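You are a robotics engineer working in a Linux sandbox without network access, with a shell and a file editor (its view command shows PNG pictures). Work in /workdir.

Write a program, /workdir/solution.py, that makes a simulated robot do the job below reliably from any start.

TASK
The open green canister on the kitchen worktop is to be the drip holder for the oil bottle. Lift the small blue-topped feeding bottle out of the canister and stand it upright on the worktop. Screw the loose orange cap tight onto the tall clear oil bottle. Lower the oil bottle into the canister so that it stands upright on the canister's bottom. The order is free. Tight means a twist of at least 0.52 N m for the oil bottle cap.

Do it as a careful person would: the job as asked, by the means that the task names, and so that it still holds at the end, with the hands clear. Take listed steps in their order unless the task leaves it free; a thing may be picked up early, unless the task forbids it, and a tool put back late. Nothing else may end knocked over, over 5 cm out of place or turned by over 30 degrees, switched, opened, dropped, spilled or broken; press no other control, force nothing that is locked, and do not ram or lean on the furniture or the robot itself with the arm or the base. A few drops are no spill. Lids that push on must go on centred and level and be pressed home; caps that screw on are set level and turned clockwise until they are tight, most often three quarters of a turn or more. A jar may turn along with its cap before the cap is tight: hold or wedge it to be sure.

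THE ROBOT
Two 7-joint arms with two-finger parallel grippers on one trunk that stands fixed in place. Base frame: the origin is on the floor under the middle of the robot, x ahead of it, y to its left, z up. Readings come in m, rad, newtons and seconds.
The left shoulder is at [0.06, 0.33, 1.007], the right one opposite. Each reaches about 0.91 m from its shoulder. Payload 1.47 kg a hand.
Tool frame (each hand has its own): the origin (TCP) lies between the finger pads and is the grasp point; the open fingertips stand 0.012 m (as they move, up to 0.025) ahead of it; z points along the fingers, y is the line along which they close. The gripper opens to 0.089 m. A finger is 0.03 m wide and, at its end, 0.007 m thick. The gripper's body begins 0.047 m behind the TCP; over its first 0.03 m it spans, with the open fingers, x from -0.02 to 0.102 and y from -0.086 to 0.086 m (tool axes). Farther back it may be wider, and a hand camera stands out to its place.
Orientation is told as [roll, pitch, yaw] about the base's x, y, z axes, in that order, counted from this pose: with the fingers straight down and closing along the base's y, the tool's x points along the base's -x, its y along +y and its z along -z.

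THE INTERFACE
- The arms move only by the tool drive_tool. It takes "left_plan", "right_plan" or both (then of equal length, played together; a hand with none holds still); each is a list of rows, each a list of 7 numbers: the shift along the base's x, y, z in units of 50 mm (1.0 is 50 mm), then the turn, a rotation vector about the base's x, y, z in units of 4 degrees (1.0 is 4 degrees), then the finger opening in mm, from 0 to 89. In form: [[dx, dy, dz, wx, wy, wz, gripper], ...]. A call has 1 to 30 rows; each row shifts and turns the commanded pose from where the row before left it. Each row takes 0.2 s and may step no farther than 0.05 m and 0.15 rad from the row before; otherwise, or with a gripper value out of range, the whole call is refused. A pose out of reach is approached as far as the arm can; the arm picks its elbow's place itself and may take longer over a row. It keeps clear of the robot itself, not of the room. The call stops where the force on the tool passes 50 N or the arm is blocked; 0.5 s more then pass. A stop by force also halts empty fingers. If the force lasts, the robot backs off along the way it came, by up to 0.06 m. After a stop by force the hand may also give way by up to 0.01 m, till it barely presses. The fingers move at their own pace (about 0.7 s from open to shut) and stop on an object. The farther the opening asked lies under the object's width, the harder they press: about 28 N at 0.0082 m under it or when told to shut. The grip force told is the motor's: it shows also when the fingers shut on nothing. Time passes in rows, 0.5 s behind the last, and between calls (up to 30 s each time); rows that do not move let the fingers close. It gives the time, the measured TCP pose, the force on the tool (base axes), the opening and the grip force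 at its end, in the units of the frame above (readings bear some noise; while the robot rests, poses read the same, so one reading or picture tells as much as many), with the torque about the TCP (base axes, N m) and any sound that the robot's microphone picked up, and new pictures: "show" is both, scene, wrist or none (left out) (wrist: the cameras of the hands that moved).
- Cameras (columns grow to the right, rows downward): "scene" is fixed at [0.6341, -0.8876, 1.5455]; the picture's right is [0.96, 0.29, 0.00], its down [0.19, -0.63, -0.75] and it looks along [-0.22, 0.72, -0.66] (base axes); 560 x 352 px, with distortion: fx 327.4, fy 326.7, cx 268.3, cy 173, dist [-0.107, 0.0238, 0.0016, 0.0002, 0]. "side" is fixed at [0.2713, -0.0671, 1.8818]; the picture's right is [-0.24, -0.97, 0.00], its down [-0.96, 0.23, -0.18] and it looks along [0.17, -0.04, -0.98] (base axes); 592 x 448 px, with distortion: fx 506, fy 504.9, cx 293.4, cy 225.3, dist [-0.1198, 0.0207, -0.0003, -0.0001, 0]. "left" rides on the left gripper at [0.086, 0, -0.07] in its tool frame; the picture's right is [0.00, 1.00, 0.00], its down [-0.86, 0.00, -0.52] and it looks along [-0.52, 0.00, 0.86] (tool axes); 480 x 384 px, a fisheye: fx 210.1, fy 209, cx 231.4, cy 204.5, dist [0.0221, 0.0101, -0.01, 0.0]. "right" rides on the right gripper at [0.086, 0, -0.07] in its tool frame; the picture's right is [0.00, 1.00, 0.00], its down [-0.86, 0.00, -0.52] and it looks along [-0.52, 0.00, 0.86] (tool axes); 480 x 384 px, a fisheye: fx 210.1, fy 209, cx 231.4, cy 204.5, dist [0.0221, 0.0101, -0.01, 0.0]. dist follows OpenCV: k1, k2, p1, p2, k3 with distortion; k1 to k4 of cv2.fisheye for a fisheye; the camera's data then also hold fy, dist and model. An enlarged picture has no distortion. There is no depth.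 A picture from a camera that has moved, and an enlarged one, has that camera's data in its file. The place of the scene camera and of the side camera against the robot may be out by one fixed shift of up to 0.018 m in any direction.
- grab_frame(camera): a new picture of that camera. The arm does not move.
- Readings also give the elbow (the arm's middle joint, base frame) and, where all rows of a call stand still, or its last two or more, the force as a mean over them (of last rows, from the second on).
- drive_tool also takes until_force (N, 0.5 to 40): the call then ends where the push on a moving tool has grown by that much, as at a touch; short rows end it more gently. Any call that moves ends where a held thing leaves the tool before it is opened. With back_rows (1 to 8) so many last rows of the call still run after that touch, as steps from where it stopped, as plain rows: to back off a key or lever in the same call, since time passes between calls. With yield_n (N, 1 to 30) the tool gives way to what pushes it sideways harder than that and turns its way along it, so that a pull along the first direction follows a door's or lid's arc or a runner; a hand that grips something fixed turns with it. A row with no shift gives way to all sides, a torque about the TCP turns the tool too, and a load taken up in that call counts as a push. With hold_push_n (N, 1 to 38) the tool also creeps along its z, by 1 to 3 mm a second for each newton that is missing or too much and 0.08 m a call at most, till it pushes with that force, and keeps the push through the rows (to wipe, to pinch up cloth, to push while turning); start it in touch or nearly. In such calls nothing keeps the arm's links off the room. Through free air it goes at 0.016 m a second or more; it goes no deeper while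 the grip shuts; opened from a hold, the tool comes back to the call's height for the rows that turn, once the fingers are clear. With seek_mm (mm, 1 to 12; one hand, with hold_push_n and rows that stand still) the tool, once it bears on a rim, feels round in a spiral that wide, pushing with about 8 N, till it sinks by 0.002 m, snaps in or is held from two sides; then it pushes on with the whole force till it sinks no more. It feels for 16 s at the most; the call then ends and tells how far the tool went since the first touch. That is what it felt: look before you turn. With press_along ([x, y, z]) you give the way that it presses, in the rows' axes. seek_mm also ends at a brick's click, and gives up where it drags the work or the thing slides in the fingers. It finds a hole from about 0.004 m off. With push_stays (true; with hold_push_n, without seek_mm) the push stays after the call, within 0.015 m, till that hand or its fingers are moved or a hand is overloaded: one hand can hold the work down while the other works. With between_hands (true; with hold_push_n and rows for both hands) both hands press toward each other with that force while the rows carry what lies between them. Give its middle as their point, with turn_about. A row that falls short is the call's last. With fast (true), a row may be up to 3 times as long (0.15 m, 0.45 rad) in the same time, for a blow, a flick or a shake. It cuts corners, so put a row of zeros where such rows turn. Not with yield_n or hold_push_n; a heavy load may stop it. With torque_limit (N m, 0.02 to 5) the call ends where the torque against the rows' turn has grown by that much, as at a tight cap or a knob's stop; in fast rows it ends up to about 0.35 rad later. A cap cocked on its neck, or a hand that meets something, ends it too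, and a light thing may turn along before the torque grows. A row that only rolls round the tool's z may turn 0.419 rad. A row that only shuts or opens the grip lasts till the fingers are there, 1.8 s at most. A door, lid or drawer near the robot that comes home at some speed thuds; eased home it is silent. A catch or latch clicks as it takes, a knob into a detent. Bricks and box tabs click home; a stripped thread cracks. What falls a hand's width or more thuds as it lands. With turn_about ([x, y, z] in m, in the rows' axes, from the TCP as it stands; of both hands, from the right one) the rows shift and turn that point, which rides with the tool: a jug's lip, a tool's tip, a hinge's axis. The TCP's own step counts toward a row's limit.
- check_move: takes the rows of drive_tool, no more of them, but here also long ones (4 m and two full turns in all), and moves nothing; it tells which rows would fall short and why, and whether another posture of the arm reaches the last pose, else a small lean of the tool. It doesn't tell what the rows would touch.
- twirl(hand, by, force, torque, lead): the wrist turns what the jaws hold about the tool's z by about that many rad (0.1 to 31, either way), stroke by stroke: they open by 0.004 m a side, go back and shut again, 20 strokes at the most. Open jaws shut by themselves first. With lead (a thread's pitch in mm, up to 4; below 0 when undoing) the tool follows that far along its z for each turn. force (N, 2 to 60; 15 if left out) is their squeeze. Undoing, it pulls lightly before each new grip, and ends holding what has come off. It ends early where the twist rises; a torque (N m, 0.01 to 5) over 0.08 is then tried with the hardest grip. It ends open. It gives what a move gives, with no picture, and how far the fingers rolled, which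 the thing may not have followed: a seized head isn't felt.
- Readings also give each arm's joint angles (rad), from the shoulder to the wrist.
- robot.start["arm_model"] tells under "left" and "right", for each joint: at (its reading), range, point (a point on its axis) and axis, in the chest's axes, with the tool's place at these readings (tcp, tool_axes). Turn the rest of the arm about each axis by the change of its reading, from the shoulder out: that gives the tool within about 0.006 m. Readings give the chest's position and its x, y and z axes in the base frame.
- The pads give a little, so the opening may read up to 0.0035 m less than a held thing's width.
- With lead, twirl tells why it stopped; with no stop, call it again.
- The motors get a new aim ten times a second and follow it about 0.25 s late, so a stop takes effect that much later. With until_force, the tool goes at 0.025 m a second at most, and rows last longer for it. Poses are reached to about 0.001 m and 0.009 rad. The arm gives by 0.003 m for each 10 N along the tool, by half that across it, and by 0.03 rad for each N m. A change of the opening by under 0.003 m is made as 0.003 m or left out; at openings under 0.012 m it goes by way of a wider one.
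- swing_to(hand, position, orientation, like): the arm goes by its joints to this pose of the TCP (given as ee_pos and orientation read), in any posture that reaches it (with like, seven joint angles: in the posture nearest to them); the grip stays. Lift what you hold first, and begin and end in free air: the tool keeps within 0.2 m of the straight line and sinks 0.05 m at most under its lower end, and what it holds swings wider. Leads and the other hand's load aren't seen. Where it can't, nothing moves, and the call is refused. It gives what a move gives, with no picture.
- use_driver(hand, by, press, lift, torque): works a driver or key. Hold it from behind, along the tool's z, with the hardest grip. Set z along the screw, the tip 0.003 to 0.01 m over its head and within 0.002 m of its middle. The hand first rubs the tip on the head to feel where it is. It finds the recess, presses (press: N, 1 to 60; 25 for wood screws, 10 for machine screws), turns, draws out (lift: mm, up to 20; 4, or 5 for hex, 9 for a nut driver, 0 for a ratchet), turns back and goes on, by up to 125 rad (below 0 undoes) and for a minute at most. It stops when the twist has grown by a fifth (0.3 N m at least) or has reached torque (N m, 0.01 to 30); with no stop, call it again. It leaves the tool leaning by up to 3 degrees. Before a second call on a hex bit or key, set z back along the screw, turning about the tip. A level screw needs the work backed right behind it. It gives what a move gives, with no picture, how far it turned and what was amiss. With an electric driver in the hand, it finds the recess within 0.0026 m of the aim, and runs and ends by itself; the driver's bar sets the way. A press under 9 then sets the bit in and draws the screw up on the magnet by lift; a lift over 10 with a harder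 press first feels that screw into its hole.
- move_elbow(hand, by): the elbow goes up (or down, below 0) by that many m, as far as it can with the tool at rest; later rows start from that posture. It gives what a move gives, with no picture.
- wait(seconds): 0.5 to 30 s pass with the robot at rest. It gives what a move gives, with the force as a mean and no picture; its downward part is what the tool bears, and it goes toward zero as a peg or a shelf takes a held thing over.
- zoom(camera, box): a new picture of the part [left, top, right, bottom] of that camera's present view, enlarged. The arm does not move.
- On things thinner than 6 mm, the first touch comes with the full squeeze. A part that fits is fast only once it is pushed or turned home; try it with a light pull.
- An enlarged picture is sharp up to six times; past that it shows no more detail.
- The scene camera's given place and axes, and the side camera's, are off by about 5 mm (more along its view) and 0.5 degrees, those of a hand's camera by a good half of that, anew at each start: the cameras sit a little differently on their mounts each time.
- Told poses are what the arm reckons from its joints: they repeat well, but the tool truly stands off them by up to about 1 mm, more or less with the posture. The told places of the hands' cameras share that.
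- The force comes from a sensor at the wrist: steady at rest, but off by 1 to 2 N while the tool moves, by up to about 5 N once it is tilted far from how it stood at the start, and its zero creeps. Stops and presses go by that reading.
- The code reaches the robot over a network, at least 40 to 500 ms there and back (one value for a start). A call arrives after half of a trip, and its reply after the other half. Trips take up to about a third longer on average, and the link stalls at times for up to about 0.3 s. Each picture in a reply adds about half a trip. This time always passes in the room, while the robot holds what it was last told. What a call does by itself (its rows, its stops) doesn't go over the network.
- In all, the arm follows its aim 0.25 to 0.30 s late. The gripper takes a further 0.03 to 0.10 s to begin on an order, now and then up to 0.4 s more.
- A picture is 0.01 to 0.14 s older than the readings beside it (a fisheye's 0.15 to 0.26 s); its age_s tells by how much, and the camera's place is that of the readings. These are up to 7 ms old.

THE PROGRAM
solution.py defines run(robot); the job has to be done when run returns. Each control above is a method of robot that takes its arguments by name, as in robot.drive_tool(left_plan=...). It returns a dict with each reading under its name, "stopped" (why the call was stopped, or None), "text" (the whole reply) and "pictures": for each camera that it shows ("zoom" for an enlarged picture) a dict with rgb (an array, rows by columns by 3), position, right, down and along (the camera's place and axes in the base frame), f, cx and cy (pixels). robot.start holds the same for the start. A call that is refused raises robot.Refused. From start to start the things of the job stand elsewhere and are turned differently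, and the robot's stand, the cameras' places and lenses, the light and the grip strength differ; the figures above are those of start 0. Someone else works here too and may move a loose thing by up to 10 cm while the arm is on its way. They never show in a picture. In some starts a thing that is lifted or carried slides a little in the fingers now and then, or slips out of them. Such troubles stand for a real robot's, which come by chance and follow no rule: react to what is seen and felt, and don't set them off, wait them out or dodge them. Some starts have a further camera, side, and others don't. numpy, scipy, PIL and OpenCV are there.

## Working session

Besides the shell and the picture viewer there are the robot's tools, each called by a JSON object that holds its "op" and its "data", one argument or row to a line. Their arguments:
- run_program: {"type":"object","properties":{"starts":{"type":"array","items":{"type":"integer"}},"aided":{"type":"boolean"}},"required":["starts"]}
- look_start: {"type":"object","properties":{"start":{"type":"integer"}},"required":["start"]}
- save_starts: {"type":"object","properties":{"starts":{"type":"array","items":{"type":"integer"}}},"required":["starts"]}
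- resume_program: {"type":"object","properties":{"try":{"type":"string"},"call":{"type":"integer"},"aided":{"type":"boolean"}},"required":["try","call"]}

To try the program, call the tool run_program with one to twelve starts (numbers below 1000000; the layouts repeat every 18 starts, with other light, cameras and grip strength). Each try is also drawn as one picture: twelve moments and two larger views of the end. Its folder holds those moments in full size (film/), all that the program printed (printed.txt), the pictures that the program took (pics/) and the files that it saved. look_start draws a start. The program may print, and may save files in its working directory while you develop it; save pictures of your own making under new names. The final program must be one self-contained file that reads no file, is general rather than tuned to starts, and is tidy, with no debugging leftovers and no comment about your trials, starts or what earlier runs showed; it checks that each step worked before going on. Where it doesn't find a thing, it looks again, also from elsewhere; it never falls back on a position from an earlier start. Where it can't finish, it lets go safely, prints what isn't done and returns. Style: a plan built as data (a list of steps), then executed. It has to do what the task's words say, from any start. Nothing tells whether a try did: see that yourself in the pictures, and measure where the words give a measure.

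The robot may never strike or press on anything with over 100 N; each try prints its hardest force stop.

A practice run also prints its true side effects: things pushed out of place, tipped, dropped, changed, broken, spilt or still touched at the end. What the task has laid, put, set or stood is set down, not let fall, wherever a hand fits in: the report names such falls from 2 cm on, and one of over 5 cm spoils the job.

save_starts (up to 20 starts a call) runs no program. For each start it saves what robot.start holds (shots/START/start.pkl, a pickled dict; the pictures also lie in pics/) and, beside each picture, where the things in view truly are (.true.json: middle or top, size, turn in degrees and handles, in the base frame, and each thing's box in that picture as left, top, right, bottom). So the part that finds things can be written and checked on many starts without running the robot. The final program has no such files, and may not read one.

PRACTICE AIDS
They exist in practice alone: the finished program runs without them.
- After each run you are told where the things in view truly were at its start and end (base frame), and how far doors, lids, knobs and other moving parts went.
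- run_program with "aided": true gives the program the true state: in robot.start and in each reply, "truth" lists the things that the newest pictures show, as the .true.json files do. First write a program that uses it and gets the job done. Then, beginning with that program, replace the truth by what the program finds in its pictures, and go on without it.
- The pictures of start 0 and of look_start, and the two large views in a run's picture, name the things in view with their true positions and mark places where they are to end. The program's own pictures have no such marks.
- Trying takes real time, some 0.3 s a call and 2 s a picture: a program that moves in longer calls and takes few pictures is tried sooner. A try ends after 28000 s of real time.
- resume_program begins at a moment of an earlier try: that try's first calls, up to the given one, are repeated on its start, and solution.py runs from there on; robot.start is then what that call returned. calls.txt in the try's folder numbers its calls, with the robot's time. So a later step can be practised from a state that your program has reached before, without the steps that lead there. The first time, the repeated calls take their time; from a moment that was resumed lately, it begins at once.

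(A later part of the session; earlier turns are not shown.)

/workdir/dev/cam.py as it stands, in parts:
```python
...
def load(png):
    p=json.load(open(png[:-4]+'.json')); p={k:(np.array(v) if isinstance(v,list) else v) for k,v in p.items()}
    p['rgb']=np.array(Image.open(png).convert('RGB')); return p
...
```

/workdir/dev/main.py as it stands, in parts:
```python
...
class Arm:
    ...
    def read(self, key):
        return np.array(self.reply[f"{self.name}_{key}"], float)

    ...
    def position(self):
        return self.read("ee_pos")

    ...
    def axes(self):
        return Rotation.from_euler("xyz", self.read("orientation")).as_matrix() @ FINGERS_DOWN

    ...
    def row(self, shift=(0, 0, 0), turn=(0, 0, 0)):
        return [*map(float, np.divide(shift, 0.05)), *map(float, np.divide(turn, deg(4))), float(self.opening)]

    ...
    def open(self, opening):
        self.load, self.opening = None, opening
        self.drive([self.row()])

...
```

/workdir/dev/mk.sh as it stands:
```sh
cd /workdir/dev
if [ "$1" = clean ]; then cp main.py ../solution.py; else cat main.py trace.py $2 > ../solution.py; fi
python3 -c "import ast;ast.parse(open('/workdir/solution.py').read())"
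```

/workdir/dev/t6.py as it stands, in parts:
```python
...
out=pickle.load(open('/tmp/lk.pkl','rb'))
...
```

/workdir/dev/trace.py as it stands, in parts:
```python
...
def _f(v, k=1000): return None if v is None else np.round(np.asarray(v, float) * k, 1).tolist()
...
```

{"op": "run_program", "data": {
  "starts": [8,14,19,20,21,22,23,24,25,27,28,35]
}}

```text
start 8: the program ran to its end; ended at 208 s after 184 calls; force stops 0; side effects: none; picture: runs/013_start8/film.png
truly, at the start (base frame, m): feeding bottle middle [0.64, -0.04, 0.879], turned -90.0 degrees; terrazzo worktop top [0.56, -0.23, 0.8], turned -90.0 degrees; oil bottle middle [0.49, -0.138, 0.899], turned -41.0 degrees; canister middle [0.64, -0.04, 0.871], turned -90.0 degrees; oil bottle cap middle [0.47, -0.05, 0.81], turned -90.0 degrees
truly, at the end (base frame, m): feeding bottle middle [0.628, -0.364, 0.875], turned -93.0 degrees; terrazzo worktop top [0.56, -0.23, 0.8], turned -90.0 degrees; oil bottle middle [0.644, -0.042, 0.903], turned -33.0 degrees; canister middle [0.641, -0.04, 0.871], turned -91.0 degrees; oil bottle cap middle [0.644, -0.042, 0.996], turned 6.0 degrees; drinking glass middle [0.79, 0.22, 1.291], turned -90.0 degrees
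Done.

start 14: the program ran to its end; ended at 239 s after 185 calls; force stops 0; side effects: none; picture: runs/013_start14/film.png
truly, at the start (base frame, m): feeding bottle middle [0.59, -0.04, 0.879], turned -90.0 degrees; terrazzo worktop top [0.51, -0.23, 0.8], turned -90.0 degrees; oil bottle middle [0.406, -0.132, 0.899], turned -12.0 degrees; canister middle [0.59, -0.04, 0.871], turned -90.0 degrees; oil bottle cap middle [0.42, -0.05, 0.81], turned -90.0 degrees; drinking glass middle [0.74, 0.22, 1.291], turned -90.0 degrees; soup bowl middle [0.78, 0.07, 1.272], turned -90.0 degrees
truly, at the end (base frame, m): feeding bottle middle [0.564, -0.36, 0.875], turned -90.0 degrees; terrazzo worktop top [0.51, -0.23, 0.8], turned -90.0 degrees; oil bottle middle [0.593, -0.039, 0.903], turned -17.0 degrees; canister middle [0.59, -0.04, 0.871], turned -90.0 degrees; oil bottle cap middle [0.593, -0.039, 0.996], turned 2.0 degrees; drinking glass middle [0.74, 0.22, 1.291], turned -90.0 degrees; steel fork middle [0.725, 0.0, 0.889], turned -161.0 degrees; soup bowl middle [0.78, 0.07, 1.272], turned -90.0 degrees; rice paddle middle [0.76, -0.01, 0.899], turned 0.0 degrees
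Done.

start 19: the program ran to its end; ended at 240 s after 179 calls; force stops 0; side effects: none; picture: runs/013_start19/film.png
truly, at the start (base frame, m): feeding bottle middle [0.69, 0.01, 0.879], turned -90.0 degrees; terrazzo worktop top [0.61, -0.18, 0.8], turned -90.0 degrees; oil bottle middle [0.701, -0.141, 0.899], turned 121.0 degrees; canister middle [0.69, 0.01, 0.871], turned -90.0 degrees; oil bottle cap middle [0.52, 0.0, 0.81], turned -90.0 degrees
truly, at the end (base frame, m): feeding bottle middle [0.677, -0.311, 0.875], turned -90.0 degrees; terrazzo worktop top [0.61, -0.18, 0.8], turned -90.0 degrees; oil bottle middle [0.694, 0.007, 0.903], turned 149.0 degrees; canister middle [0.69, 0.01, 0.871], turned -90.0 degrees; oil bottle cap middle [0.694, 0.007, 0.996], turned 6.0 degrees
Done.

start 20: the program ran to its end; ended at 213 s after 180 calls; force stops 0; side effects: none; picture: runs/013_start20/film.png
truly, at the start (base frame, m): feeding bottle middle [0.59, 0.01, 0.879], turned -90.0 degrees; terrazzo worktop top [0.51, -0.18, 0.8], turned -90.0 degrees; oil bottle middle [0.395, -0.385, 0.899], turned 81.0 degrees; canister middle [0.59, 0.01, 0.871], turned -90.0 degrees; soup bowl middle [0.78, 0.12, 1.272], turned -90.0 degrees; steel fork middle [0.725, 0.05, 0.889], turned -178.0 degrees; oil bottle cap middle [0.42, 0.0, 0.81], turned -90.0 degrees; rice paddle middle [0.76, 0.04, 0.899], turned 0.0 degrees
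truly, at the end (base frame, m): feeding bottle middle [0.573, -0.307, 0.875], turned -90.0 degrees; terrazzo worktop top [0.51, -0.18, 0.8], turned -90.0 degrees; oil bottle middle [0.591, 0.009, 0.903], turned 70.0 degrees; canister middle [0.59, 0.01, 0.871], turned -90.0 degrees; oil bottle cap middle [0.591, 0.009, 0.996], turned -10.0 degrees; steel fork middle [0.725, 0.05, 0.889], turned -161.0 degrees; soup bowl middle [0.78, 0.12, 1.272], turned -90.0 degrees; rice paddle middle [0.76, 0.04, 0.899], turned 0.0 degrees
truly, parts that move: rice cooker lever slides from 0 (shut) to 18 (open) mm: -0 at the start, -0 to -0 on the way, -0 at the end; rice cooker lid turns from 0 (shut) to 88 (open) degrees: -0 at the start, -0 to -0 on the way, -0 at the end
Done.

start 21: the program ran to its end; ended at 211 s after 179 calls; force stops 0; side effects: none; picture: runs/013_start21/film.png
truly, at the start (base frame, m): feeding bottle middle [0.64, -0.04, 0.879], turned -90.0 degrees; terrazzo worktop top [0.56, -0.23, 0.8], turned -90.0 degrees; oil bottle middle [0.606, -0.272, 0.899], turned 152.0 degrees; canister middle [0.64, -0.04, 0.871], turned -90.0 degrees
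truly, at the end (base frame, m): feeding bottle middle [0.628, -0.356, 0.875], turned -90.0 degrees; terrazzo worktop top [0.56, -0.23, 0.8], turned -90.0 degrees; oil bottle middle [0.648, -0.043, 0.903], turned 166.0 degrees; canister middle [0.643, -0.04, 0.871], turned -92.0 degrees; oil bottle cap middle [0.648, -0.043, 0.996], turned 3.0 degrees; steel fork middle [0.775, 0.0, 0.889], turned -161.0 degrees; drinking glass middle [0.79, 0.22, 1.291], turned -90.0 degrees
Done.

start 22: the program ran to its end; ended at 218 s after 179 calls; force stops 0; side effects: none; picture: runs/013_start22/film.png
truly, at the start (base frame, m): feeding bottle middle [0.69, -0.04, 0.879], turned -90.0 degrees; terrazzo worktop top [0.61, -0.23, 0.8], turned -90.0 degrees; oil bottle middle [0.612, -0.339, 0.899], turned -167.0 degrees; canister middle [0.69, -0.04, 0.871], turned -90.0 degrees
truly, at the end (base frame, m): feeding bottle middle [0.678, -0.357, 0.875], turned -90.0 degrees; terrazzo worktop top [0.61, -0.23, 0.8], turned -90.0 degrees; oil bottle middle [0.703, -0.04, 0.903], turned -152.0 degrees; canister middle [0.696, -0.039, 0.871], turned -94.0 degrees; oil bottle cap middle [0.703, -0.04, 0.996], turned 3.0 degrees
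truly, parts that move: rice cooker lever slides from 0 (shut) to 18 (open) mm: -0 at the start, -0 to -0 on the way, -0 at the end
Done.

start 23: the program ran to its end; ended at 232 s after 179 calls; force stops 0; side effects: none; picture: runs/013_start23/film.png
truly, at the start (base frame, m): feeding bottle middle [0.64, -0.04, 0.879], turned -90.0 degrees; terrazzo worktop top [0.56, -0.23, 0.8], turned -90.0 degrees; oil bottle middle [0.454, -0.419, 0.899], turned -141.0 degrees; canister middle [0.64, -0.04, 0.871], turned -90.0 degrees; carrier bag middle [0.8, 0.687, 1.063], turned -90.0 degrees; oil bottle cap middle [0.47, -0.05, 0.81], turned -90.0 degrees
truly, at the end (base frame, m): feeding bottle middle [0.621, -0.36, 0.875], turned -90.0 degrees; terrazzo worktop top [0.56, -0.23, 0.8], turned -90.0 degrees; oil bottle middle [0.654, -0.041, 0.903], turned -145.0 degrees; canister middle [0.646, -0.039, 0.871], turned -94.0 degrees; oil bottle cap middle [0.654, -0.041, 0.996], turned -2.0 degrees; steel fork middle [0.775, 0.0, 0.889], turned -161.0 degrees; drinking glass middle [0.79, 0.22, 1.291], turned -90.0 degrees
truly, parts that move: rice cooker lever slides from 0 (shut) to 18 (open) mm: -0 at the start, -0 to -0 on the way, -0 at the end; back burner knob turns from 0 (shut) to 160 (open) degrees: 0 at the start, 0 to 0 on the way, 0 at the end
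Done.

start 24: the program ran to its end; ended at 119 s after 103 calls; force stops 0; side effects: rack bottle was dragged, not carried; picture: runs/013_start24/film.png
truly, at the start (base frame, m): feeding bottle middle [0.59, -0.04, 0.879], turned -90.0 degrees; terrazzo worktop top [0.51, -0.23, 0.8], turned -90.0 degrees; oil bottle middle [0.366, -0.193, 0.899], turned -139.0 degrees; canister middle [0.59, -0.04, 0.871], turned -90.0 degrees; oil bottle cap middle [0.42, -0.05, 0.81], turned -90.0 degrees; soup bowl middle [0.78, 0.07, 1.272], turned -90.0 degrees; steel fork middle [0.725, 0.0, 0.889], turned -178.0 degrees
truly, at the end (base frame, m): feeding bottle middle [0.578, -0.079, 0.879], turned -67.0 degrees; terrazzo worktop top [0.51, -0.23, 0.8], turned -90.0 degrees; oil bottle middle [0.427, -0.257, 0.899], turned -146.0 degrees; canister middle [0.579, -0.079, 0.871], turned -67.0 degrees; steel fork middle [0.725, 0.0, 0.889], turned -161.0 degrees; rice paddle middle [0.76, -0.01, 0.899], turned 0.0 degrees; oil bottle cap middle [0.545, 0.018, 0.823], turned -13.0 degrees; soup bowl middle [0.78, 0.07, 1.272], turned -90.0 degrees; training cup middle [0.831, 0.037, 0.946], turned -12.0 degrees; cutlery holder middle [0.75, -0.003, 0.85], turned -90.0 degrees; drinking glass middle [0.74, 0.22, 1.291], turned -90.0 degrees; medicine cup middle [0.835, 0.175, 0.962], turned -90.0 degrees; canister lid middle [0.83, -0.12, 0.805], turned -90.0 degrees; egg middle [0.756, -0.289, 0.823], turned -2.0 degrees; egg middle [0.756, -0.335, 0.823], turned 0.0 degrees; egg middle [0.757, -0.243, 0.823], turned -5.0 degrees
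Setback in 'pick up the cap': the cap has slipped out of the fingers.
Setback in 'pick up the cap': the cap is no longer where it was.
Setback in 'pick up the cap': the cap is no longer where it was.
Setback in 'pick up the cap': the cap is no longer where it was.
Not done: pick up the cap; bring the oil bottle to the cap; set the cap on the neck; screw the cap down; tighten the cap; let go of the oil bottle; find the things again; take hold of the feeding bottle; stand it on the worktop; take hold of the capped bottle; lower it into the canister; check the result.

start 25: the program ran to its end; ended at 308 s after 266 calls; force stops 0; side effects: none; picture: runs/013_start25/film.png
truly, at the start (base frame, m): feeding bottle middle [0.64, -0.04, 0.879], turned -90.0 degrees; terrazzo worktop top [0.56, -0.23, 0.8], turned -90.0 degrees; oil bottle middle [0.474, -0.448, 0.899], turned -104.0 degrees; canister middle [0.64, -0.04, 0.871], turned -90.0 degrees; oil bottle cap middle [0.47, -0.05, 0.81], turned -90.0 degrees
truly, at the end (base frame, m): feeding bottle middle [0.64, -0.04, 0.879], turned -90.0 degrees; terrazzo worktop top [0.56, -0.23, 0.8], turned -90.0 degrees; oil bottle middle [0.56, -0.535, 0.899], turned -95.0 degrees; canister middle [0.64, -0.04, 0.871], turned -90.0 degrees; drinking glass middle [0.79, 0.22, 1.291], turned -90.0 degrees
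truly, parts that move: rice cooker lever slides from 0 (shut) to 18 (open) mm: -0 at the start, -0 to -0 on the way, -0 at the end; rice cooker lid turns from 0 (shut) to 88 (open) degrees: -0 at the start, -0 to -0 on the way, -0 at the end
Setback in 'take hold of the oil bottle': the right hand was stopped on its way.
Setback in 'take hold of the oil bottle': the right hand was stopped on its way.
Setback in 'take hold of the oil bottle': the right hand was stopped on its way.
Setback in 'pick up the cap': the cap has slipped out of the fingers.
Setback in 'make room round the cap': the right hand was stopped on its way.
While letting go: the right hand does not get to its aim.
Setback in 'find the things': the cap is not to be seen standing on the worktop.
Setback in 'find the things': the cap is not to be seen standing on the worktop.
Setback in 'find the things': the cap is not to be seen standing on the worktop.
Setback in 'find the things': the cap is not to be seen standing on the worktop.
Not done: find the things; take hold of the oil bottle; make room round the cap; pick up the cap; bring the oil bottle to the cap; set the cap on the neck; screw the cap down; tighten the cap; let go of the oil bottle; find the things again; take hold of the feeding bottle; stand it on the worktop; take hold of the capped bottle; lower it into the canister; check the result.

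start 27: the program ran to its end; ended at 104 s after 70 calls; force stops 5, the hardest at 68 N; side effects: oil bottle/cap is still touched; picture: runs/013_start27/film.png
truly, at the start (base frame, m): feeding bottle middle [0.69, 0.01, 0.879], turned -90.0 degrees; terrazzo worktop top [0.61, -0.18, 0.8], turned -90.0 degrees; oil bottle middle [0.491, -0.172, 0.899], turned 159.0 degrees; canister middle [0.69, 0.01, 0.871], turned -90.0 degrees
truly, at the end (base frame, m): feeding bottle middle [0.69, 0.01, 0.879], turned -90.0 degrees; terrazzo worktop top [0.61, -0.18, 0.8], turned -90.0 degrees; oil bottle middle [0.491, 0.104, 0.899], turned 162.0 degrees; canister middle [0.69, 0.01, 0.871], turned -90.0 degrees; oil bottle cap middle [0.378, 0.149, 1.09], turned 122.0 degrees
Setback in 'bring the oil bottle to the cap': the open oil bottle does not sit right in the fingers.
While letting go: the right hand was stopped on its way.
Setback in 'find the things': the left hand was stopped on its way.
Setback in 'find the things': the left hand was stopped on its way.
Setback in 'find the things': the left hand was stopped on its way.
Setback in 'find the things': the left hand was stopped on its way.
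While letting go: the left hand does not get to its aim.
While letting go: the right hand was stopped on its way.
Not done: find the things; take hold of the oil bottle; make room round the cap; pick up the cap; bring the oil bottle to the cap; set the cap on the neck; screw the cap down; tighten the cap; let go of the oil bottle; find the things again; take hold of the feeding bottle; stand it on the worktop; take hold of the capped bottle; lower it into the canister; check the result.

start 28: the program ran to its end; ended at 252 s after 179 calls; force stops 0; side effects: none; picture: runs/013_start28/film.png
truly, at the start (base frame, m): feeding bottle middle [0.64, 0.01, 0.879], turned -90.0 degrees; terrazzo worktop top [0.56, -0.18, 0.8], turned -90.0 degrees; oil bottle middle [0.627, -0.161, 0.899], turned -12.0 degrees; canister middle [0.64, 0.01, 0.871], turned -90.0 degrees; oil bottle cap middle [0.47, 0.0, 0.81], turned -90.0 degrees
truly, at the end (base frame, m): feeding bottle middle [0.62, -0.318, 0.875], turned -90.0 degrees; terrazzo worktop top [0.56, -0.18, 0.8], turned -90.0 degrees; oil bottle middle [0.641, 0.006, 0.903], turned 8.0 degrees; canister middle [0.64, 0.01, 0.871], turned -90.0 degrees; oil bottle cap middle [0.641, 0.006, 0.996], turned 3.0 degrees
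Done.

start 35: the program ran to its end; ended at 168 s after 141 calls; force stops 0; side effects: none; picture: runs/013_start35/film.png
truly, at the start (base frame, m): feeding bottle middle [0.59, -0.04, 0.879], turned -90.0 degrees; terrazzo worktop top [0.51, -0.23, 0.8], turned -90.0 degrees; oil bottle middle [0.451, -0.202, 0.899], turned -121.0 degrees; canister middle [0.59, -0.04, 0.871], turned -90.0 degrees; oil bottle cap middle [0.42, -0.05, 0.81], turned -90.0 degrees; drinking glass middle [0.74, 0.22, 1.291], turned -90.0 degrees; steel fork middle [0.725, 0.0, 0.889], turned -178.0 degrees
truly, at the end (base frame, m): feeding bottle middle [0.575, -0.363, 0.875], turned -90.0 degrees; terrazzo worktop top [0.51, -0.23, 0.8], turned -90.0 degrees; oil bottle middle [0.403, -0.058, 0.899], turned -120.0 degrees; canister middle [0.59, -0.04, 0.871], turned -90.0 degrees; salt packet middle [0.78, -0.46, 0.856], turned -90.0 degrees; flour packet middle [0.872, -0.495, 0.884], turned -90.0 degrees; seasoning packet middle [0.785, -0.565, 0.86], turned -90.0 degrees; fried onion packet middle [0.87, -0.343, 0.87], turned -90.0 degrees; egg middle [0.756, -0.335, 0.823], turned 0.0 degrees; oil bottle cap middle [0.403, -0.058, 0.992], turned 10.0 degrees; egg middle [0.756, -0.289, 0.823], turned -2.0 degrees; egg dish middle [0.75, -0.29, 0.816], turned -90.0 degrees; chilli box lid middle [0.875, -0.235, 0.896], turned -90.0 degrees; spice tray middle [0.825, -0.58, 0.825], turned -90.0 degrees; sugar packet middle [0.86, -0.68, 0.889], turned -90.0 degrees; egg middle [0.757, -0.243, 0.823], turned -5.0 degrees
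Setback in 'take hold of the capped bottle': the right hand does not get to its aim.
Setback in 'take hold of the capped bottle': the right hand does not get to its aim.
Setback in 'take hold of the capped bottle': the right hand does not get to its aim.
Setback in 'take hold of the capped bottle': the right hand does not get to its aim.
Not done: take hold of the capped bottle; lower it into the canister; check the result.
```

```bash
cd /workdir; cat > dev/v.sh <<'E'
# v.sh RUN PATTERN LINES [nth]
awk -v p="$2" -v n="${4:-1}" '$0~p{c++} c>=n{print}' /workdir/runs/$1/out.txt | grep -v "      fit" | sed 's/ qL.*//; s/STOP stopped in/STOP/; s/the force on the tool changed by as much as was asked.*/touch/; s/  END level.*//' | grep -v '^$' | head -$3 | cut -c1-${W:-165}
E
sh dev/v.sh 013_start24 "STEP pick up the cap" 42; echo; sh dev/v.sh 013_start35 "STEP take hold of the capped" 6
```

```text
STEP pick up the cap
  t44.7 l n24  [420.7, -51.8, 1079.5] att [103.4, 0.0] F [0.0, 0.0, 0.1] Mz 0.00 w 60.1 j7 2.10  
    FIND l cap [419.8, -50.1, 800.0] rel [1.9, -0.4, 279.5]
  t46.6 l n5  [419.2, -49.8, 940.6] att [103.4, 0.0] F [-0.1, 0.0, 0.1] Mz 0.00 w 60.1 j7 1.99  
  t49.2 l n10  [419.7, -49.7, 941.0] att [-76.7, -0.1] F [0.0, 0.3, 0.1] Mz 0.00 w 60.1 j7 -0.84  
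    FIND l cap [421.1, -51.5, 800.0] rel [2.4, -1.0, 141.0]
  t52.1 l n10  [419.0, -50.0, 941.0] att [103.5, -0.2] F [0.2, -0.2, 0.3] Mz 0.00 w 60.1 j7 1.99  
    FIND l cap [419.2, -50.2, 800.0] rel [0.2, -0.1, 141.0]
  t53.3 l n2  [420.3, -51.3, 941.0] att [103.3, -0.2] F [-0.1, 0.1, 0.3] Mz 0.00 w 60.1 j7 1.99  
  t54.6 l n3  [420.6, -50.7, 884.5] att [103.8, 0.4] F [0.1, 0.1, 0.2] Mz 0.00 w 60.1 j7 1.97  
    FIND l cap [418.9, -50.2, 800.0] rel [0.3, -1.2, 84.5]
  t55.8 l n2  [420.2, -50.4, 850.2] att [103.3, -0.3] F [-0.2, 0.1, 0.1] Mz 0.00 w 60.1 j7 1.93  
  t56.8 l n2  [420.4, -51.1, 844.0] att [103.9, 0.4] F [0.0, 0.0, 0.4] Mz 0.00 w 60.1 j7 1.95  
  t61.1 l n27 {'until_force': 4} [420.7, -50.8, 821.3] att [103.8, 0.2] F [0.1, 0.4, 0.8] Mz -0.02 w 60.1 j7 1.93 STOP row 19 (left hand): touch
  t62.2 l n2  [419.9, -51.4, 826.6] att [103.3, -0.3] F [0.1, 0.2, 0.1] Mz 0.00 w 60.1 j7 1.92  
  t63.8 l n1  [419.9, -51.4, 826.6] att [103.3, -0.3] F [0.0, 0.2, 0.2] Mz 0.00 w 41.6 j7 1.92  
    FIND l cap [419.1, -53.8, 796.5] rel [-2.0, -1.4, 30.1]
    SHIFT left [2.6, 1.4, -3.3]
  t65.8 l n7  [419.4, -50.2, 938.9] att [103.4, -0.2] F [-0.1, -0.2, 0.2] Mz 0.00 w 0.0 j7 2.00 STOP row 7 (left hand): the held thing left the tool; the commanded p
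EXC Setback('the cap has slipped out of the fingers')
  t67.2 l n1  [419.5, -50.2, 939.0] att [103.4, -0.2] F [0.0, -0.2, 0.0] Mz -0.01 w 70.0 j7 2.00  
  t68.5 l n3  [419.0, -50.1, 979.9] att [103.4, -0.3] F [-0.2, 0.0, 0.2] Mz 0.00 w 70.0 j7 2.02  
  t70.1 l n5  [419.6, -49.5, 1109.4] att [103.4, -0.3] F [-0.1, 0.1, 0.0] Mz 0.00 w 70.0 j7 2.12  
STEP make room round the cap
    FIND l cap [551.7, 18.7, 799.8] rel [37.3, 143.7, 309.7]
STEP pick up the cap
  t72.2 l n5  [551.7, 18.5, 1079.2] att [117.8, -0.1] F [0.0, -0.2, 0.3] Mz 0.01 w 60.1 j7 2.19  
    FIND l cap [545.6, 15.7, 799.8] rel [1.0, -5.3, 279.4]
  t74.0 l n5  [545.3, 16.1, 940.5] att [117.8, 0.2] F [0.2, 0.0, 0.3] Mz 0.00 w 60.1 j7 2.08  
  t76.7 l n10  [545.7, 15.6, 940.3] att [-62.4, -0.1] F [0.1, -0.1, 0.2] Mz 0.00 w 60.1 j7 -0.85  
    FIND l cap None rel None
    FIND l cap None rel None
EXC Setback('the cap is no longer where it was')
  t78.2 l n3  [544.9, 15.7, 980.4] att [-62.5, 0.1] F [0.2, -0.1, 0.2] Mz 0.00 w 60.1 j7 -0.83  
  t79.8 l n5  [544.7, 15.9, 1110.2] att [-62.4, 0.0] F [0.1, 0.0, 0.2] Mz 0.00 w 60.1 j7 -0.78  
STEP make room round the cap
    FIND l cap None rel None
  t82.7 l n9  [360.1, 219.7, 1169.7] att [-50.0, 30.2] F [0.1, -0.4, -0.2] Mz 0.02 w 60.1 j7 -0.03  
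    FIND l cap [551.7, 7.5, 799.8] rel [60.9, -8.0, 463.5]
STEP pick up the cap
  t88.9 l n26  [553.3, 7.3, 1079.8] att [116.8, 0.2] F [-0.4, -0.1, -0.1] Mz 0.00 w 60.1 j7 2.45  
    FIND l cap [546.1, 15.9, 799.8] rel [10.1, -3.4, 280.0]

STEP take hold of the capped bottle
  t165.3 r n7  [712.6, -450.3, 1109.2] att [75.7, 60.0] F [0.5, -0.3, -0.2] Mz 0.06 w 84.7 j7 -1.44  
EXC Setback('the right hand does not get to its aim')
STEP take hold of the capped bottle
  t166.2 r n2  [712.6, -450.4, 1110.1] att [75.7, 60.0] F [0.4, -0.3, -0.3] Mz 0.06 w 84.7 j7 -1.44  
EXC Setback('the right hand does not get to its aim')
```

View /workdir/runs/013_start24/film.png

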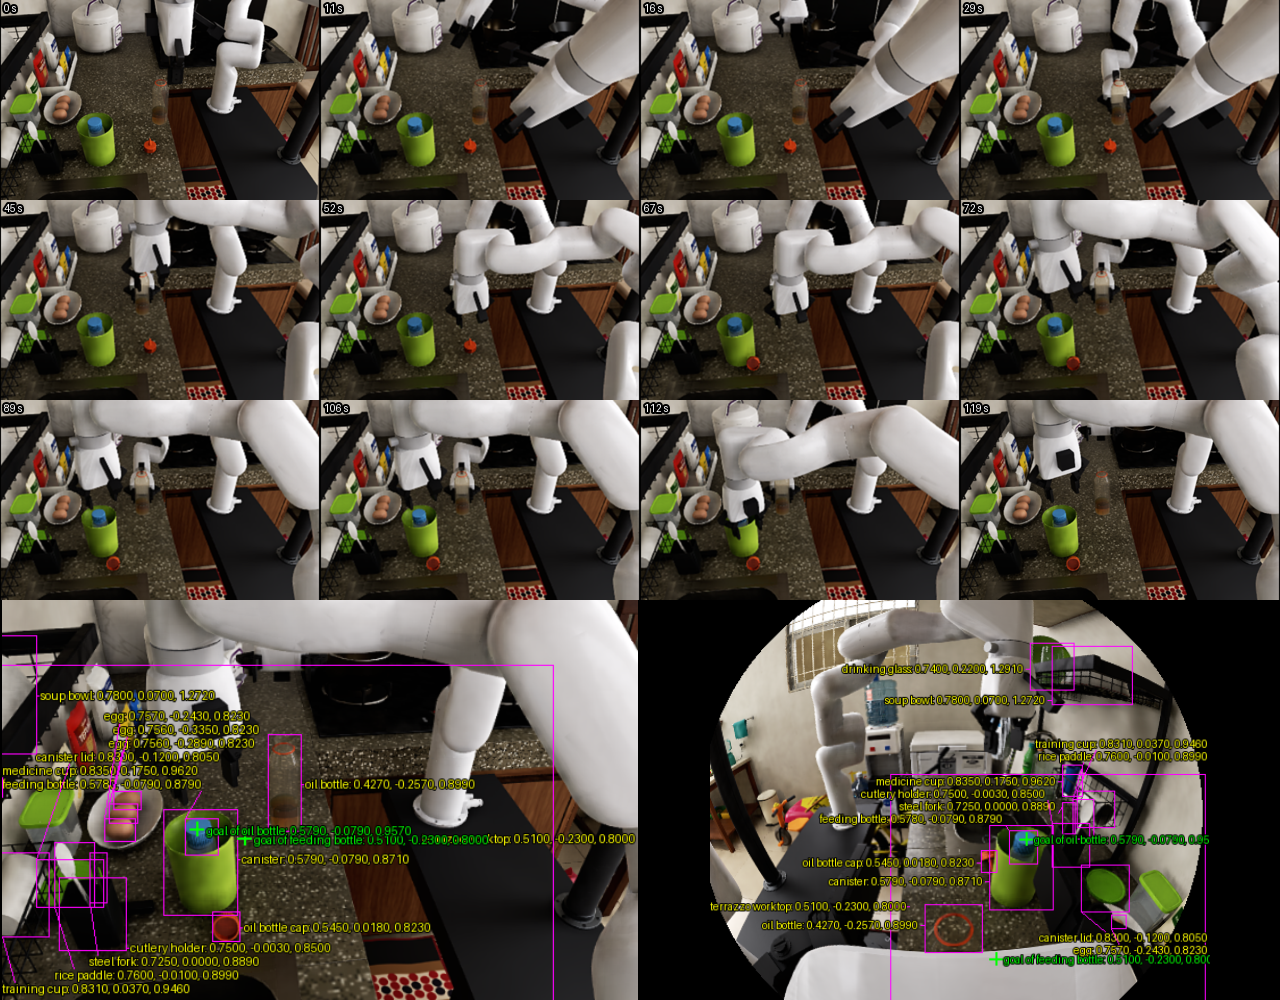

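```bash
cd /workdir; W=260 sh dev/v.sh 013_start25 "STEP take hold of the oil" 8; echo ...; grep -n "STOP\|EXC\|STEP\|SHIFT" runs/013_start25/out.txt | sed -n 12,40p | cut -c1-230; echo; W=230 sh dev/v.sh 013_start27 "STEP bring" 18
```

```text
STEP take hold of the oil bottle
  t25.0 r n14  [456.4, -558.3, 1122.0] att [80.0, 55.0] F [-0.3, -0.5, 0.2] Mz -0.05 w 88.8 j7 -1.19  
  t28.0 r n7  [454.6, -556.6, 1050.7] att [80.5, 83.8] F [-0.6, -0.2, 0.0] Mz -0.09 w 88.8 j7 -1.36 STOP row 7 (right hand): the arm was blocked (forearm on something outside); the commanded pose is now t ['the right forearm leant on something, up to 30 N']
EXC Setback('the right hand was stopped on its way')
  t29.4 r n3  [454.5, -556.7, 1090.3] att [80.5, 83.9] F [-0.4, -0.3, -0.1] Mz -0.07 w 88.8 j7 -1.29  
  t31.6 r n3  [446.5, -604.3, 1112.4] att [80.4, 83.9] F [-0.4, -0.5, 0.0] Mz -0.07 w 88.8 j7 -1.29  
STEP find the things
  t32.9 l n2  [360.4, 219.7, 1169.9] att [-50.0, 29.9] F [-0.1, -0.2, 0.0] Mz 0.00 w 88.8 j7 -0.82  
...
64:  t82.5 r n5  [457.3, -556.2, 999.0] att [80.5, 89.4] F [-0.8, -0.2, -0.6] Mz -0.12 w 88.8 j7 -1.80 STOP stopped in row 3 (right hand): the arm was blocked; the commanded pose is now the measured one ['the right forearm leant o
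65:EXC Setback('the right hand was stopped on its way')
68:STEP find the things
81:STEP take hold of the oil bottle
95:STEP make room round the cap
99:STEP pick up the cap
116:  t146.8 l n27 {'until_force': 4} [471.2, -50.8, 821.3] att [106.2, -0.2] F [-0.4, -0.3, 0.6] Mz 0.00 w 59.9 j7 2.00 STOP stopped in row 19 (left hand): the force on the tool changed by as much as was asked; the commanded pose
121:    SHIFT left [0.5, -4.8, 0.5]
123:  t155.2 l n8  [470.3, -50.6, 1078.8] att [106.3, 0.2] F [-0.2, -0.2, -0.1] Mz 0.00 w 21.6 j7 2.17 STOP stopped in row 8 (left hand): the held thing left the tool; the commanded pose is now the measured one 
124:EXC Setback('the cap has slipped out of the fingers')
128:STEP make room round the cap
136:  t172.7 r n12  [559.6, -536.3, 886.8] att [90.2, 89.9] F [-0.3, -0.4, -1.2] Mz -0.06 w 57.1 j7 -2.29 STOP stopped in row 11 (right hand): the arm was blocked; the commanded pose is now the measured one ['the right wrist leant
137:EXC Setback('the right hand was stopped on its way')
138:  t174.4 r n7 {'until_force': 3} [559.9, -536.0, 877.2] att [90.2, 90.0] F [0.1, -0.4, -0.9] Mz -0.04 w 57.1 j7 -2.31 STOP stopped in row 4 (right hand): the force on the tool changed by as much as was asked; the commanded pos
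142:STEP find the things
176:EXC Setback('the cap is not to be seen standing on the worktop')
177:STEP find the things
211:EXC Setback('the cap is not to be seen standing on the worktop')
212:STEP find the things
246:EXC Setback('the cap is not to be seen standing on the worktop')
247:STEP find the things
281:EXC Setback('the cap is not to be seen standing on the worktop')

STEP bring the oil bottle to the cap
  t71.1 r n4  [494.8, -166.7, 891.6] att [78.7, 90.0] F [0.1, -0.3, -1.3] Mz 0.09 w 56.4 j7 -2.76  
  t75.9 r n20  [493.2, 108.6, 891.2] att [84.8, 90.0] F [0.4, -0.1, -1.5] Mz 0.12 w 56.4 j7 -2.79  
  t78.3 r n21 {'until_force': 3} [493.3, 108.6, 879.4] att [85.1, 90.0] F [0.5, -0.1, 0.3] Mz 0.11 w 56.4 j7 -2.81 STOP row 8 (right hand): touch
  t79.5 r n1  [493.3, 108.6, 879.4] att [85.2, 90.0] F [0.5, -0.2, 0.3] Mz 0.13 w 66.0 j7 -2.81  
  t80.6 r n2  [492.0, 108.2, 874.7] att [84.5, 90.0] F [0.3, -0.4, 0.4] Mz 0.12 w 66.0 j7 -2.82  
  t82.4 r n1  [491.6, 107.7, 874.7] att [84.7, 90.0] F [0.7, -0.4, 0.4] Mz 0.15 w 56.4 j7 -2.82  
    FIND r open oil bottle None rel None
EXC Setback('the open oil bottle does not sit right in the fingers')
  t84.3 r n4 {'until_force': 3} [491.6, 107.8, 874.7] att [84.8, 90.0] F [0.4, -0.4, 0.7] Mz 0.14 w 56.4 j7 -2.82 STOP row 2 (right hand): touch
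  t85.8 r n1  [491.6, 107.8, 874.6] att [84.8, 90.0] F [0.5, -0.2, 0.4] Mz 0.15 w 88.7 j7 -2.82  
  t87.2 r n3  [491.4, 108.1, 914.9] att [84.7, 90.0] F [0.4, -0.2, 0.2] Mz 0.12 w 88.7 j7 -2.75  
  t89.0 r n7  [475.0, 85.7, 1032.4] att [85.1, 90.1] F [0.7, 1.5, -1.3] Mz 0.14 w 88.7 j7 -2.48 STOP row 6 (right hand): the force on the tool passed its limit at 68 N (the readings are from after the 
STEP find the things
  t92.0 l n43  [480.3, 24.8, 1112.7] att [77.3, 9.1] F [3.3, -3.3, 1.1] Mz 0.04 w 40.8 j7 1.62 STOP row 12 (left hand): the force on the tool passed its limit at 53 N (the readings are from after the 
EXC Setback('the left hand was stopped on its way')
STEP find the things
  t94.9 l n34  [440.4, 56.1, 1135.3] att [40.3, 16.4] F [-0.2, -1.6, -0.8] Mz 0.04 w 40.8 j7 1.09 STOP row 11 (left hand): the force on the tool passed its limit at 53 N (the readings are from after the 
```

View /workdir/runs/013_start25/film.png

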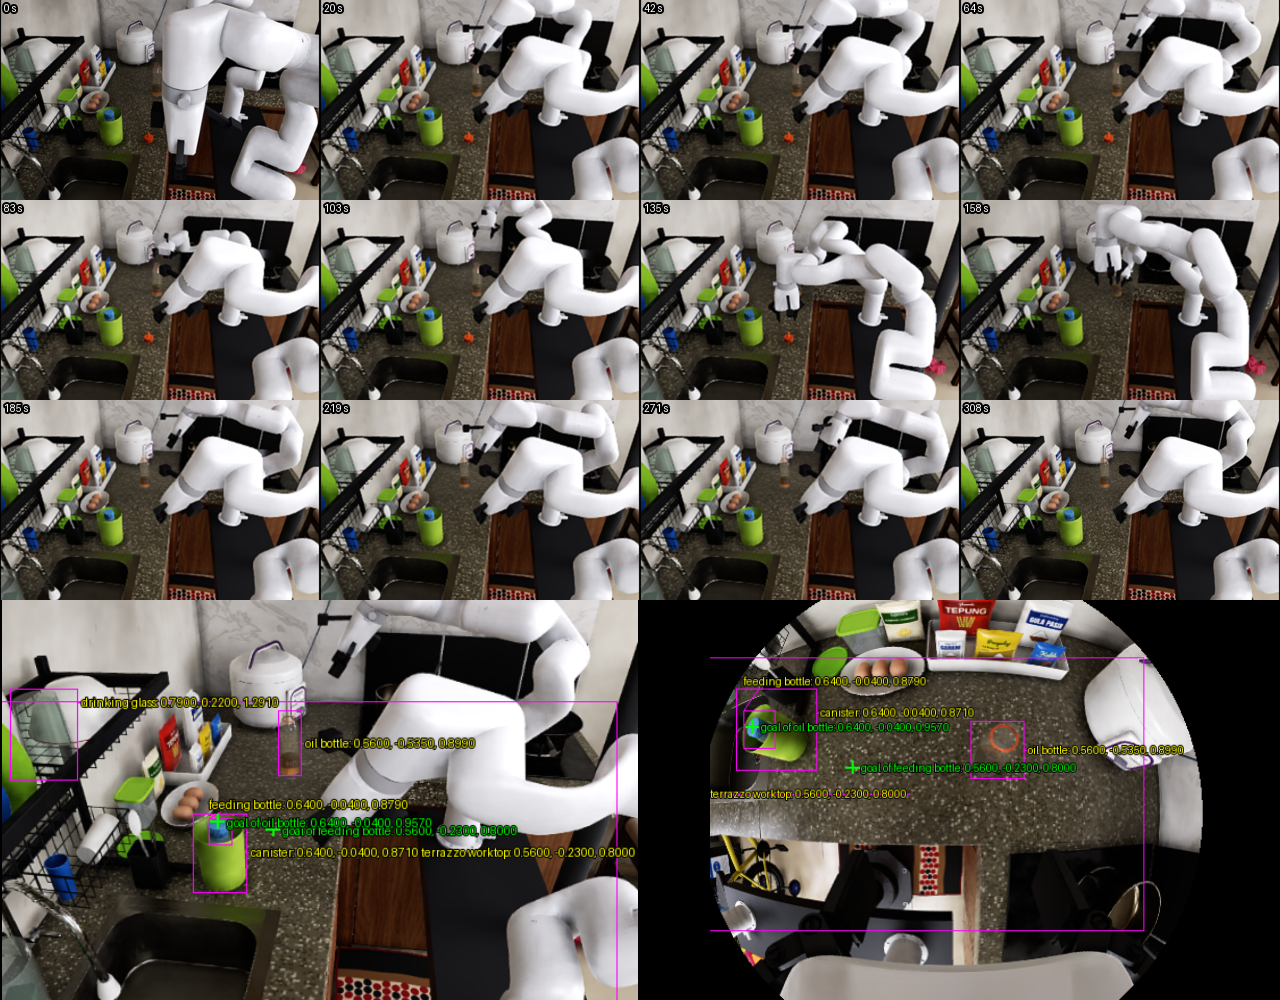

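```bash
cd /workdir/dev; cat slides.py | head -30; python3 slides.py 2>&1 | cut -c1-200 | head -50; cd ..; sed -n 95,136p runs/013_start25/out.txt | tail -22 | cut -c1-150; grep -n "drive_tool" runs/013_start24/calls.txt | sed -n 28,40p
```

```text
import pickle,glob,sys,numpy as np
for d in sorted(glob.glob('../runs/009_start*'),key=lambda s:int(s.split('start')[1])):
    L=pickle.load(open(d+'/log.pkl','rb')); out=[]
    prev={}
    for k,e in enumerate(L):
        if e['kind']!='plain':continue
        for n,t in e['truth'].items():
            if n not in('oil bottle','oil bottle cap','canister','feeding bottle'):continue
            c=np.array(t['centre'])
            if n in prev and np.linalg.norm(c-prev[n])>.015 and abs(c[2]-prev[n][2])<.002 and c[2]<.9005 and n!='oil bottle cap' or (n=='oil bottle cap' and n in prev and c[2]<.815 and np.linalg.norm(c-prev[n])>.005): out.append((k,n,(c-prev[n]).round(3).tolist()))
            prev[n]=c
    txt=open(d+'/out.txt').read().split('\n')
    g=lambda tag:[(float(l.split('p [')[1].split(']')[0].split(',')[2]),float(l.split(' w ')[1].split()[0])) for l in txt if l.startswith(tag+' ')]
    print(d[8:],out,'down',g('down'),'seat',g('seat'),'f',g('fgrip'),g('fdown'),'o',g('ogrip'),g('odown'),'SHORT' if any('SHORT' in l for l in txt) else '')
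009_start1 [] down [(0.8768, 0.0568)] seat [(1.0077, 0.0412)] f [(0.9328, 0.0492)] [(0.929, 0.0492)] o [(0.9509, 0.056)] [(0.955, 0.0552)] 
009_start5 [] down [(0.8757, 0.0562)] seat [(1.0255, 0.041)] f [(0.9344, 0.0493)] [(0.9305, 0.0493)] o [(0.9514, 0.0572)] [(0.9573, 0.0565)] 
009_start7 [] down [(0.8749, 0.057)] seat [(1.012, 0.0413)] f [(0.9343, 0.0493)] [(0.9302, 0.0493)] o [(0.9502, 0.057)] [(0.9542, 0.057)] 
009_start8 [] down [(0.8747, 0.0572)] seat [(1.0123, 0.0411)] f [(0.9341, 0.0491)] [(0.9298, 0.0491)] o [(0.9495, 0.0572)] [(0.9539, 0.0572)] 
009_start9 [] down [(0.8761, 0.0568)] seat [(1.0205, 0.0412)] f [(0.9318, 0.0493)] [(0.9372, 0.0487)] o [(0.9504, 0.0571)] [(0.9544, 0.0571)] 
009_start10 [] down [(0.8755, 0.0556)] seat [(1.026, 0.0412)] f [(0.9334, 0.0491)] [(0.9295, 0.0491)] o [(0.9505, 0.0568)] [(0.954, 0.0568)] 
009_start11 [] down [(0.8762, 0.0568)] seat [(1.0113, 0.0412)] f [(0.9343, 0.0493)] [(0.9326, 0.0493)] o [(0.9505, 0.0571)] [(0.9562, 0.0571)] SHORT
009_start12 [] down [(0.8759, 0.0568)] seat [(1.0115, 0.0415)] f [(0.9334, 0.0493)] [(0.9314, 0.0487)] o [(0.9506, 0.056)] [(0.9543, 0.056)] 
009_start13 [] down [(0.8763, 0.058)] seat [(1.0123, 0.0412)] f [(0.9339, 0.0492)] [(0.9298, 0.0492)] o [(0.9498, 0.0576)] [(0.9534, 0.0576)] 
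009_start14 [] down [(0.8749, 0.0564)] seat [(1.0117, 0.0417)] f [(0.9334, 0.0492)] [(0.9295, 0.0492)] o [(0.9504, 0.0567)] [(0.9545, 0.0567)] 
009_start15 [] down [(0.8762, 0.0568)] seat [(1.0086, 0.0413)] f [(0.9349, 0.0493)] [(0.931, 0.0493)] o [(0.9503, 0.0573)] [(0.9543, 0.0568)] 
009_start16 [] down [(0.8752, 0.0575)] seat [(1.0119, 0.0412)] f [(0.9349, 0.0492)] [(0.9311, 0.0492)] o [(0.951, 0.0573)] [(0.9554, 0.0573)] 
  t142.2 l n2  [471.1, -50.4, 846.0] att [106.2, -0.2] F [-0.7, -0.3, 0.0] Mz 0.00 w 59.9 j7 2.01  
  t146.8 l n27 {'until_force': 4} [471.2, -50.8, 821.3] att [106.2, -0.2] F [-0.4, -0.3, 0.6] Mz 0.00 w 59.9 j7 2.00 STOP stopped in row 19 (left hand
  t148.0 l n2  [469.4, -50.5, 826.9] att [106.2, 0.3] F [-0.3, -0.2, 0.2] Mz 0.00 w 59.9 j7 2.00  
  t149.8 l n1  [469.5, -50.4, 827.0] att [106.2, 0.3] F [-0.4, -0.2, 0.1] Mz 0.01 w 41.7 j7 2.00  
      fit cap guess [471.3, -43.7, 805.7] -> [474.5, -49.9, 800.3] q 0.88
    FIND l cap [474.5, -49.9, 800.3] rel [-1.1, 4.8, 26.7]
    SHIFT left [0.5, -4.8, 0.5]
  t153.0 l n7  [469.9, -50.1, 940.3] att [106.2, 0.3] F [-0.2, 0.0, 0.0] Mz 0.01 w 41.7 j7 2.08  
  t155.2 l n8  [470.3, -50.6, 1078.8] att [106.3, 0.2] F [-0.2, -0.2, -0.1] Mz 0.00 w 21.6 j7 2.17 STOP stopped in row 8 (left hand): the held thing l
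EXC Setback('the cap has slipped out of the fingers')
  t156.8 l n1  [470.0, -51.1, 1079.2] att [106.3, 0.2] F [-0.3, -0.3, -0.1] Mz 0.00 w 70.0 j7 2.17  
  t158.3 l n3  [470.1, -50.6, 1119.3] att [106.2, 0.2] F [-0.4, -0.3, 0.3] Mz 0.00 w 70.0 j7 2.21  
  t159.6 l n2  [470.6, -50.1, 1109.0] att [106.3, 0.1] F [-0.1, 0.2, 0.0] Mz 0.01 w 70.0 j7 2.20  
STEP make room round the cap
      fit cap guess [323.8, -367.9, 799.8] -> [322.1, -369.1, 801.6] q 0.19
    FIND l cap None rel None
  t166.5 l n25  [359.9, 220.9, 1169.4] att [-50.0, 30.1] F [-0.2, -0.4, 0.1] Mz 0.02 w 70.0 j7 -0.80  
      fit cap guess [313.2, -374.4, 799.8] -> [314.9, -380.6, 795.7] q 0.42
      fit cap guess [359.8, -374.3, 799.8] -> [357.0, -359.1, 811.8] q 0.54
    FIND l cap [356.2, -373.7, 799.8] rel [206.2, 385.1, 547.1]
  t169.8 r n4  [475.1, -448.5, 889.0] att [80.2, 89.9] F [-0.1, -0.8, -1.8] Mz -0.02 w 57.1 j7 -2.79  
  t172.7 r n12  [559.6, -536.3, 886.8] att [90.2, 89.9] F [-0.3, -0.4, -1.2] Mz -0.06 w 57.1 j7 -2.29 STOP stopped in row 11 (right hand): the arm was
54:54 63.8 s drive_tool
57:57 65.8 s drive_tool
58:58 67.2 s drive_tool
59:59 68.5 s drive_tool
60:60 70.1 s drive_tool
63:63 72.2 s drive_tool
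66:66 74.0 s drive_tool
67:67 76.7 s drive_tool
70:70 78.2 s drive_tool
71:71 79.8 s drive_tool
74:74 82.7 s drive_tool
77:77 88.9 s drive_tool
80:80 90.8 s drive_tool
```

```bash
cd /workdir; ls runs/013_start25/film; ls runs/013_start25/pics | grep png | sed -n 1,22p | tr '\n' ' '; sh dev/v.sh 013_start35 "STEP find the things again" 9; grep -A9 "STEP find the things again" runs/013_start35/out.txt | grep fit
```

```text
00_0s.png
01_20s.png
02_42s.png
03_64s.png
04_83s.png
05_103s.png
06_135s.png
07_158s.png
08_185s.png
09_219s.png
10_271s.png
11_308s.png
000_left.png 000_right.png 000_scene.png 000_side.png 006_right.png 009_right.png 010_right.png 011_zoom.png 012_right.png 013_zoom.png 014_right.png 015_zoom.png 017_right.png 018_zoom.png 028_right.png 030_right.png 031_right.png 032_zoom.png 034_right.png 035_zoom.png 036_right.png 037_zoom.png STEP find the things again
  t120.9 l n2  [360.4, 220.0, 1169.8] att [-50.2, 29.7] F [0.1, -0.2, -0.1] Mz 0.00 w 59.9 j7 0.10  
  t125.0 r n17  [400.2, -340.7, 1169.2] att [-0.0, 29.9] F [0.0, -0.1, -0.2] Mz -0.01 w 88.8 j7 -0.64  
  t127.0 r n6  [450.7, -159.4, 1170.1] att [0.4, 29.7] F [0.2, -0.2, -0.2] Mz 0.00 w 88.8 j7 -0.26  
    FIND r capped oil bottle [756.7, -362.9, 799.7] rel [81.0, 203.8, 473.5]
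    FIND r feeding bottle [592.1, -39.3, 799.7] rel [-59.7, -120.9, 391.7]
    FIND r canister [592.4, -41.4, 799.7] rel [-59.5, -118.8, 391.9]
STEP take hold of the feeding bottle
  t131.9 r n10  [576.2, -64.6, 1091.2] att [59.8, 28.6] F [0.2, -0.1, 0.1] Mz 0.02 w 58.8 j7 -1.14  
      fit capped oil bottle guess [751.8, -362.8, 799.7] -> [757.4, -363.5, 799.0] q 0.62
      fit feeding bottle guess [592.2, -37.9, 799.7] -> [590.6, -41.0, 804.6] q 0.89
      fit canister guess [593.4, -42.0, 799.7] -> [592.8, -40.8, 797.8] q 0.88
```

```bash
cd /workdir; cat > dev/x2.py <<'E'

def run(robot):
    L = Arm(robot, "left"); L.opening = 0
    for k in range(16):
        r = robot.drive_tool(left_plan=[L.row((0, 0, 0.019 if k < 14 else 0))], show="wrist"); L.reply = r
        t = r["truth"].get("oil bottle cap")
        if k == 0: print(t)
        print("t%.1f" % r["t"], _f(L.position[2]), "w", _f(L.read("grip_width")), "f", r["left_finger_force"], t and _f(L.axes.T @ (np.array(t["centre"]) - L.position)), (r["stopped"] or "")[:60])
        if r["left_grip_width"] < .02: break
E
sh dev/mk.sh dev x2.py
```

```text
(no output)
```

{"op": "resume_program", "data": {
  "try": "013_start24",
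  "call": 56,
  "aided": true
}}

```text
start 24: the program crashed; ended at 65 s after 1 calls; force stops 0; side effects: oil bottle is still touched; oil bottle/cap is still touched; picture: runs/014_start24/film.png
truly, at the start (base frame, m): feeding bottle middle [0.59, -0.04, 0.879], turned -90.0 degrees; terrazzo worktop top [0.51, -0.23, 0.8], turned -90.0 degrees; oil bottle middle [0.366, -0.193, 0.899], turned -139.0 degrees; canister middle [0.59, -0.04, 0.871], turned -90.0 degrees; oil bottle cap middle [0.42, -0.05, 0.81], turned -90.0 degrees; soup bowl middle [0.78, 0.07, 1.272], turned -90.0 degrees; steel fork middle [0.725, 0.0, 0.889], turned -178.0 degrees
truly, at the end (base frame, m): feeding bottle middle [0.59, -0.04, 0.879], turned -90.0 degrees; terrazzo worktop top [0.51, -0.23, 0.8], turned -90.0 degrees; oil bottle middle [0.427, -0.257, 0.899], turned -146.0 degrees; canister middle [0.59, -0.04, 0.871], turned -90.0 degrees; oil bottle cap middle [0.42, -0.05, 0.829], turned -90.0 degrees; steel fork middle [0.725, 0.0, 0.889], turned -178.0 degrees; egg dish middle [0.75, -0.29, 0.816], turned -90.0 degrees; egg middle [0.757, -0.243, 0.823], turned -5.0 degrees; egg middle [0.756, -0.289, 0.823], turned -2.0 degrees; cutlery holder middle [0.75, -0.003, 0.85], turned -90.0 degrees; egg middle [0.756, -0.335, 0.823], turned 0.0 degrees; rice paddle middle [0.76, -0.01, 0.899], turned 0.0 degrees; salt packet middle [0.78, -0.46, 0.856], turned -90.0 degrees; canister lid middle [0.83, -0.12, 0.805], turned -90.0 degrees; training cup middle [0.831, 0.037, 0.946], turned -12.0 degrees; chilli box lid middle [0.875, -0.235, 0.896], turned -90.0 degrees
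Traceback (most recent call last):
  File "solution.py", line 868, in run
    t = r["truth"].get("oil bottle cap")
        ^^^^^^^^^^^^^^
AttributeError: 'list' object has no attribute 'get'
```

```bash
cd /workdir; sed -i 's/t = r\["truth"\].get("oil bottle cap")/t = next((e for e in r["truth"] if e.get("name") == "oil bottle cap"), None)/' dev/x2.py; python3 -c "
import json;d=json.load(open('shots/0/pics/000_scene.true.json'));print(type(d)); print([e for e in (d if isinstance(d,list) else d['things']) if 'cap' in str(e)])"; sh dev/mk.sh dev x2.py
```

```text
<class 'dict'>
[{'name': 'oil bottle cap', 'centre': [0.42, -0.05, 0.81], 'size': [0.042, 0.042, 0.02], 'yaw': -90.0, 'tilt': 0, 'foot_top_z': [0.8, 0.82], 'box': [269, 159, 281, 175]}]
```

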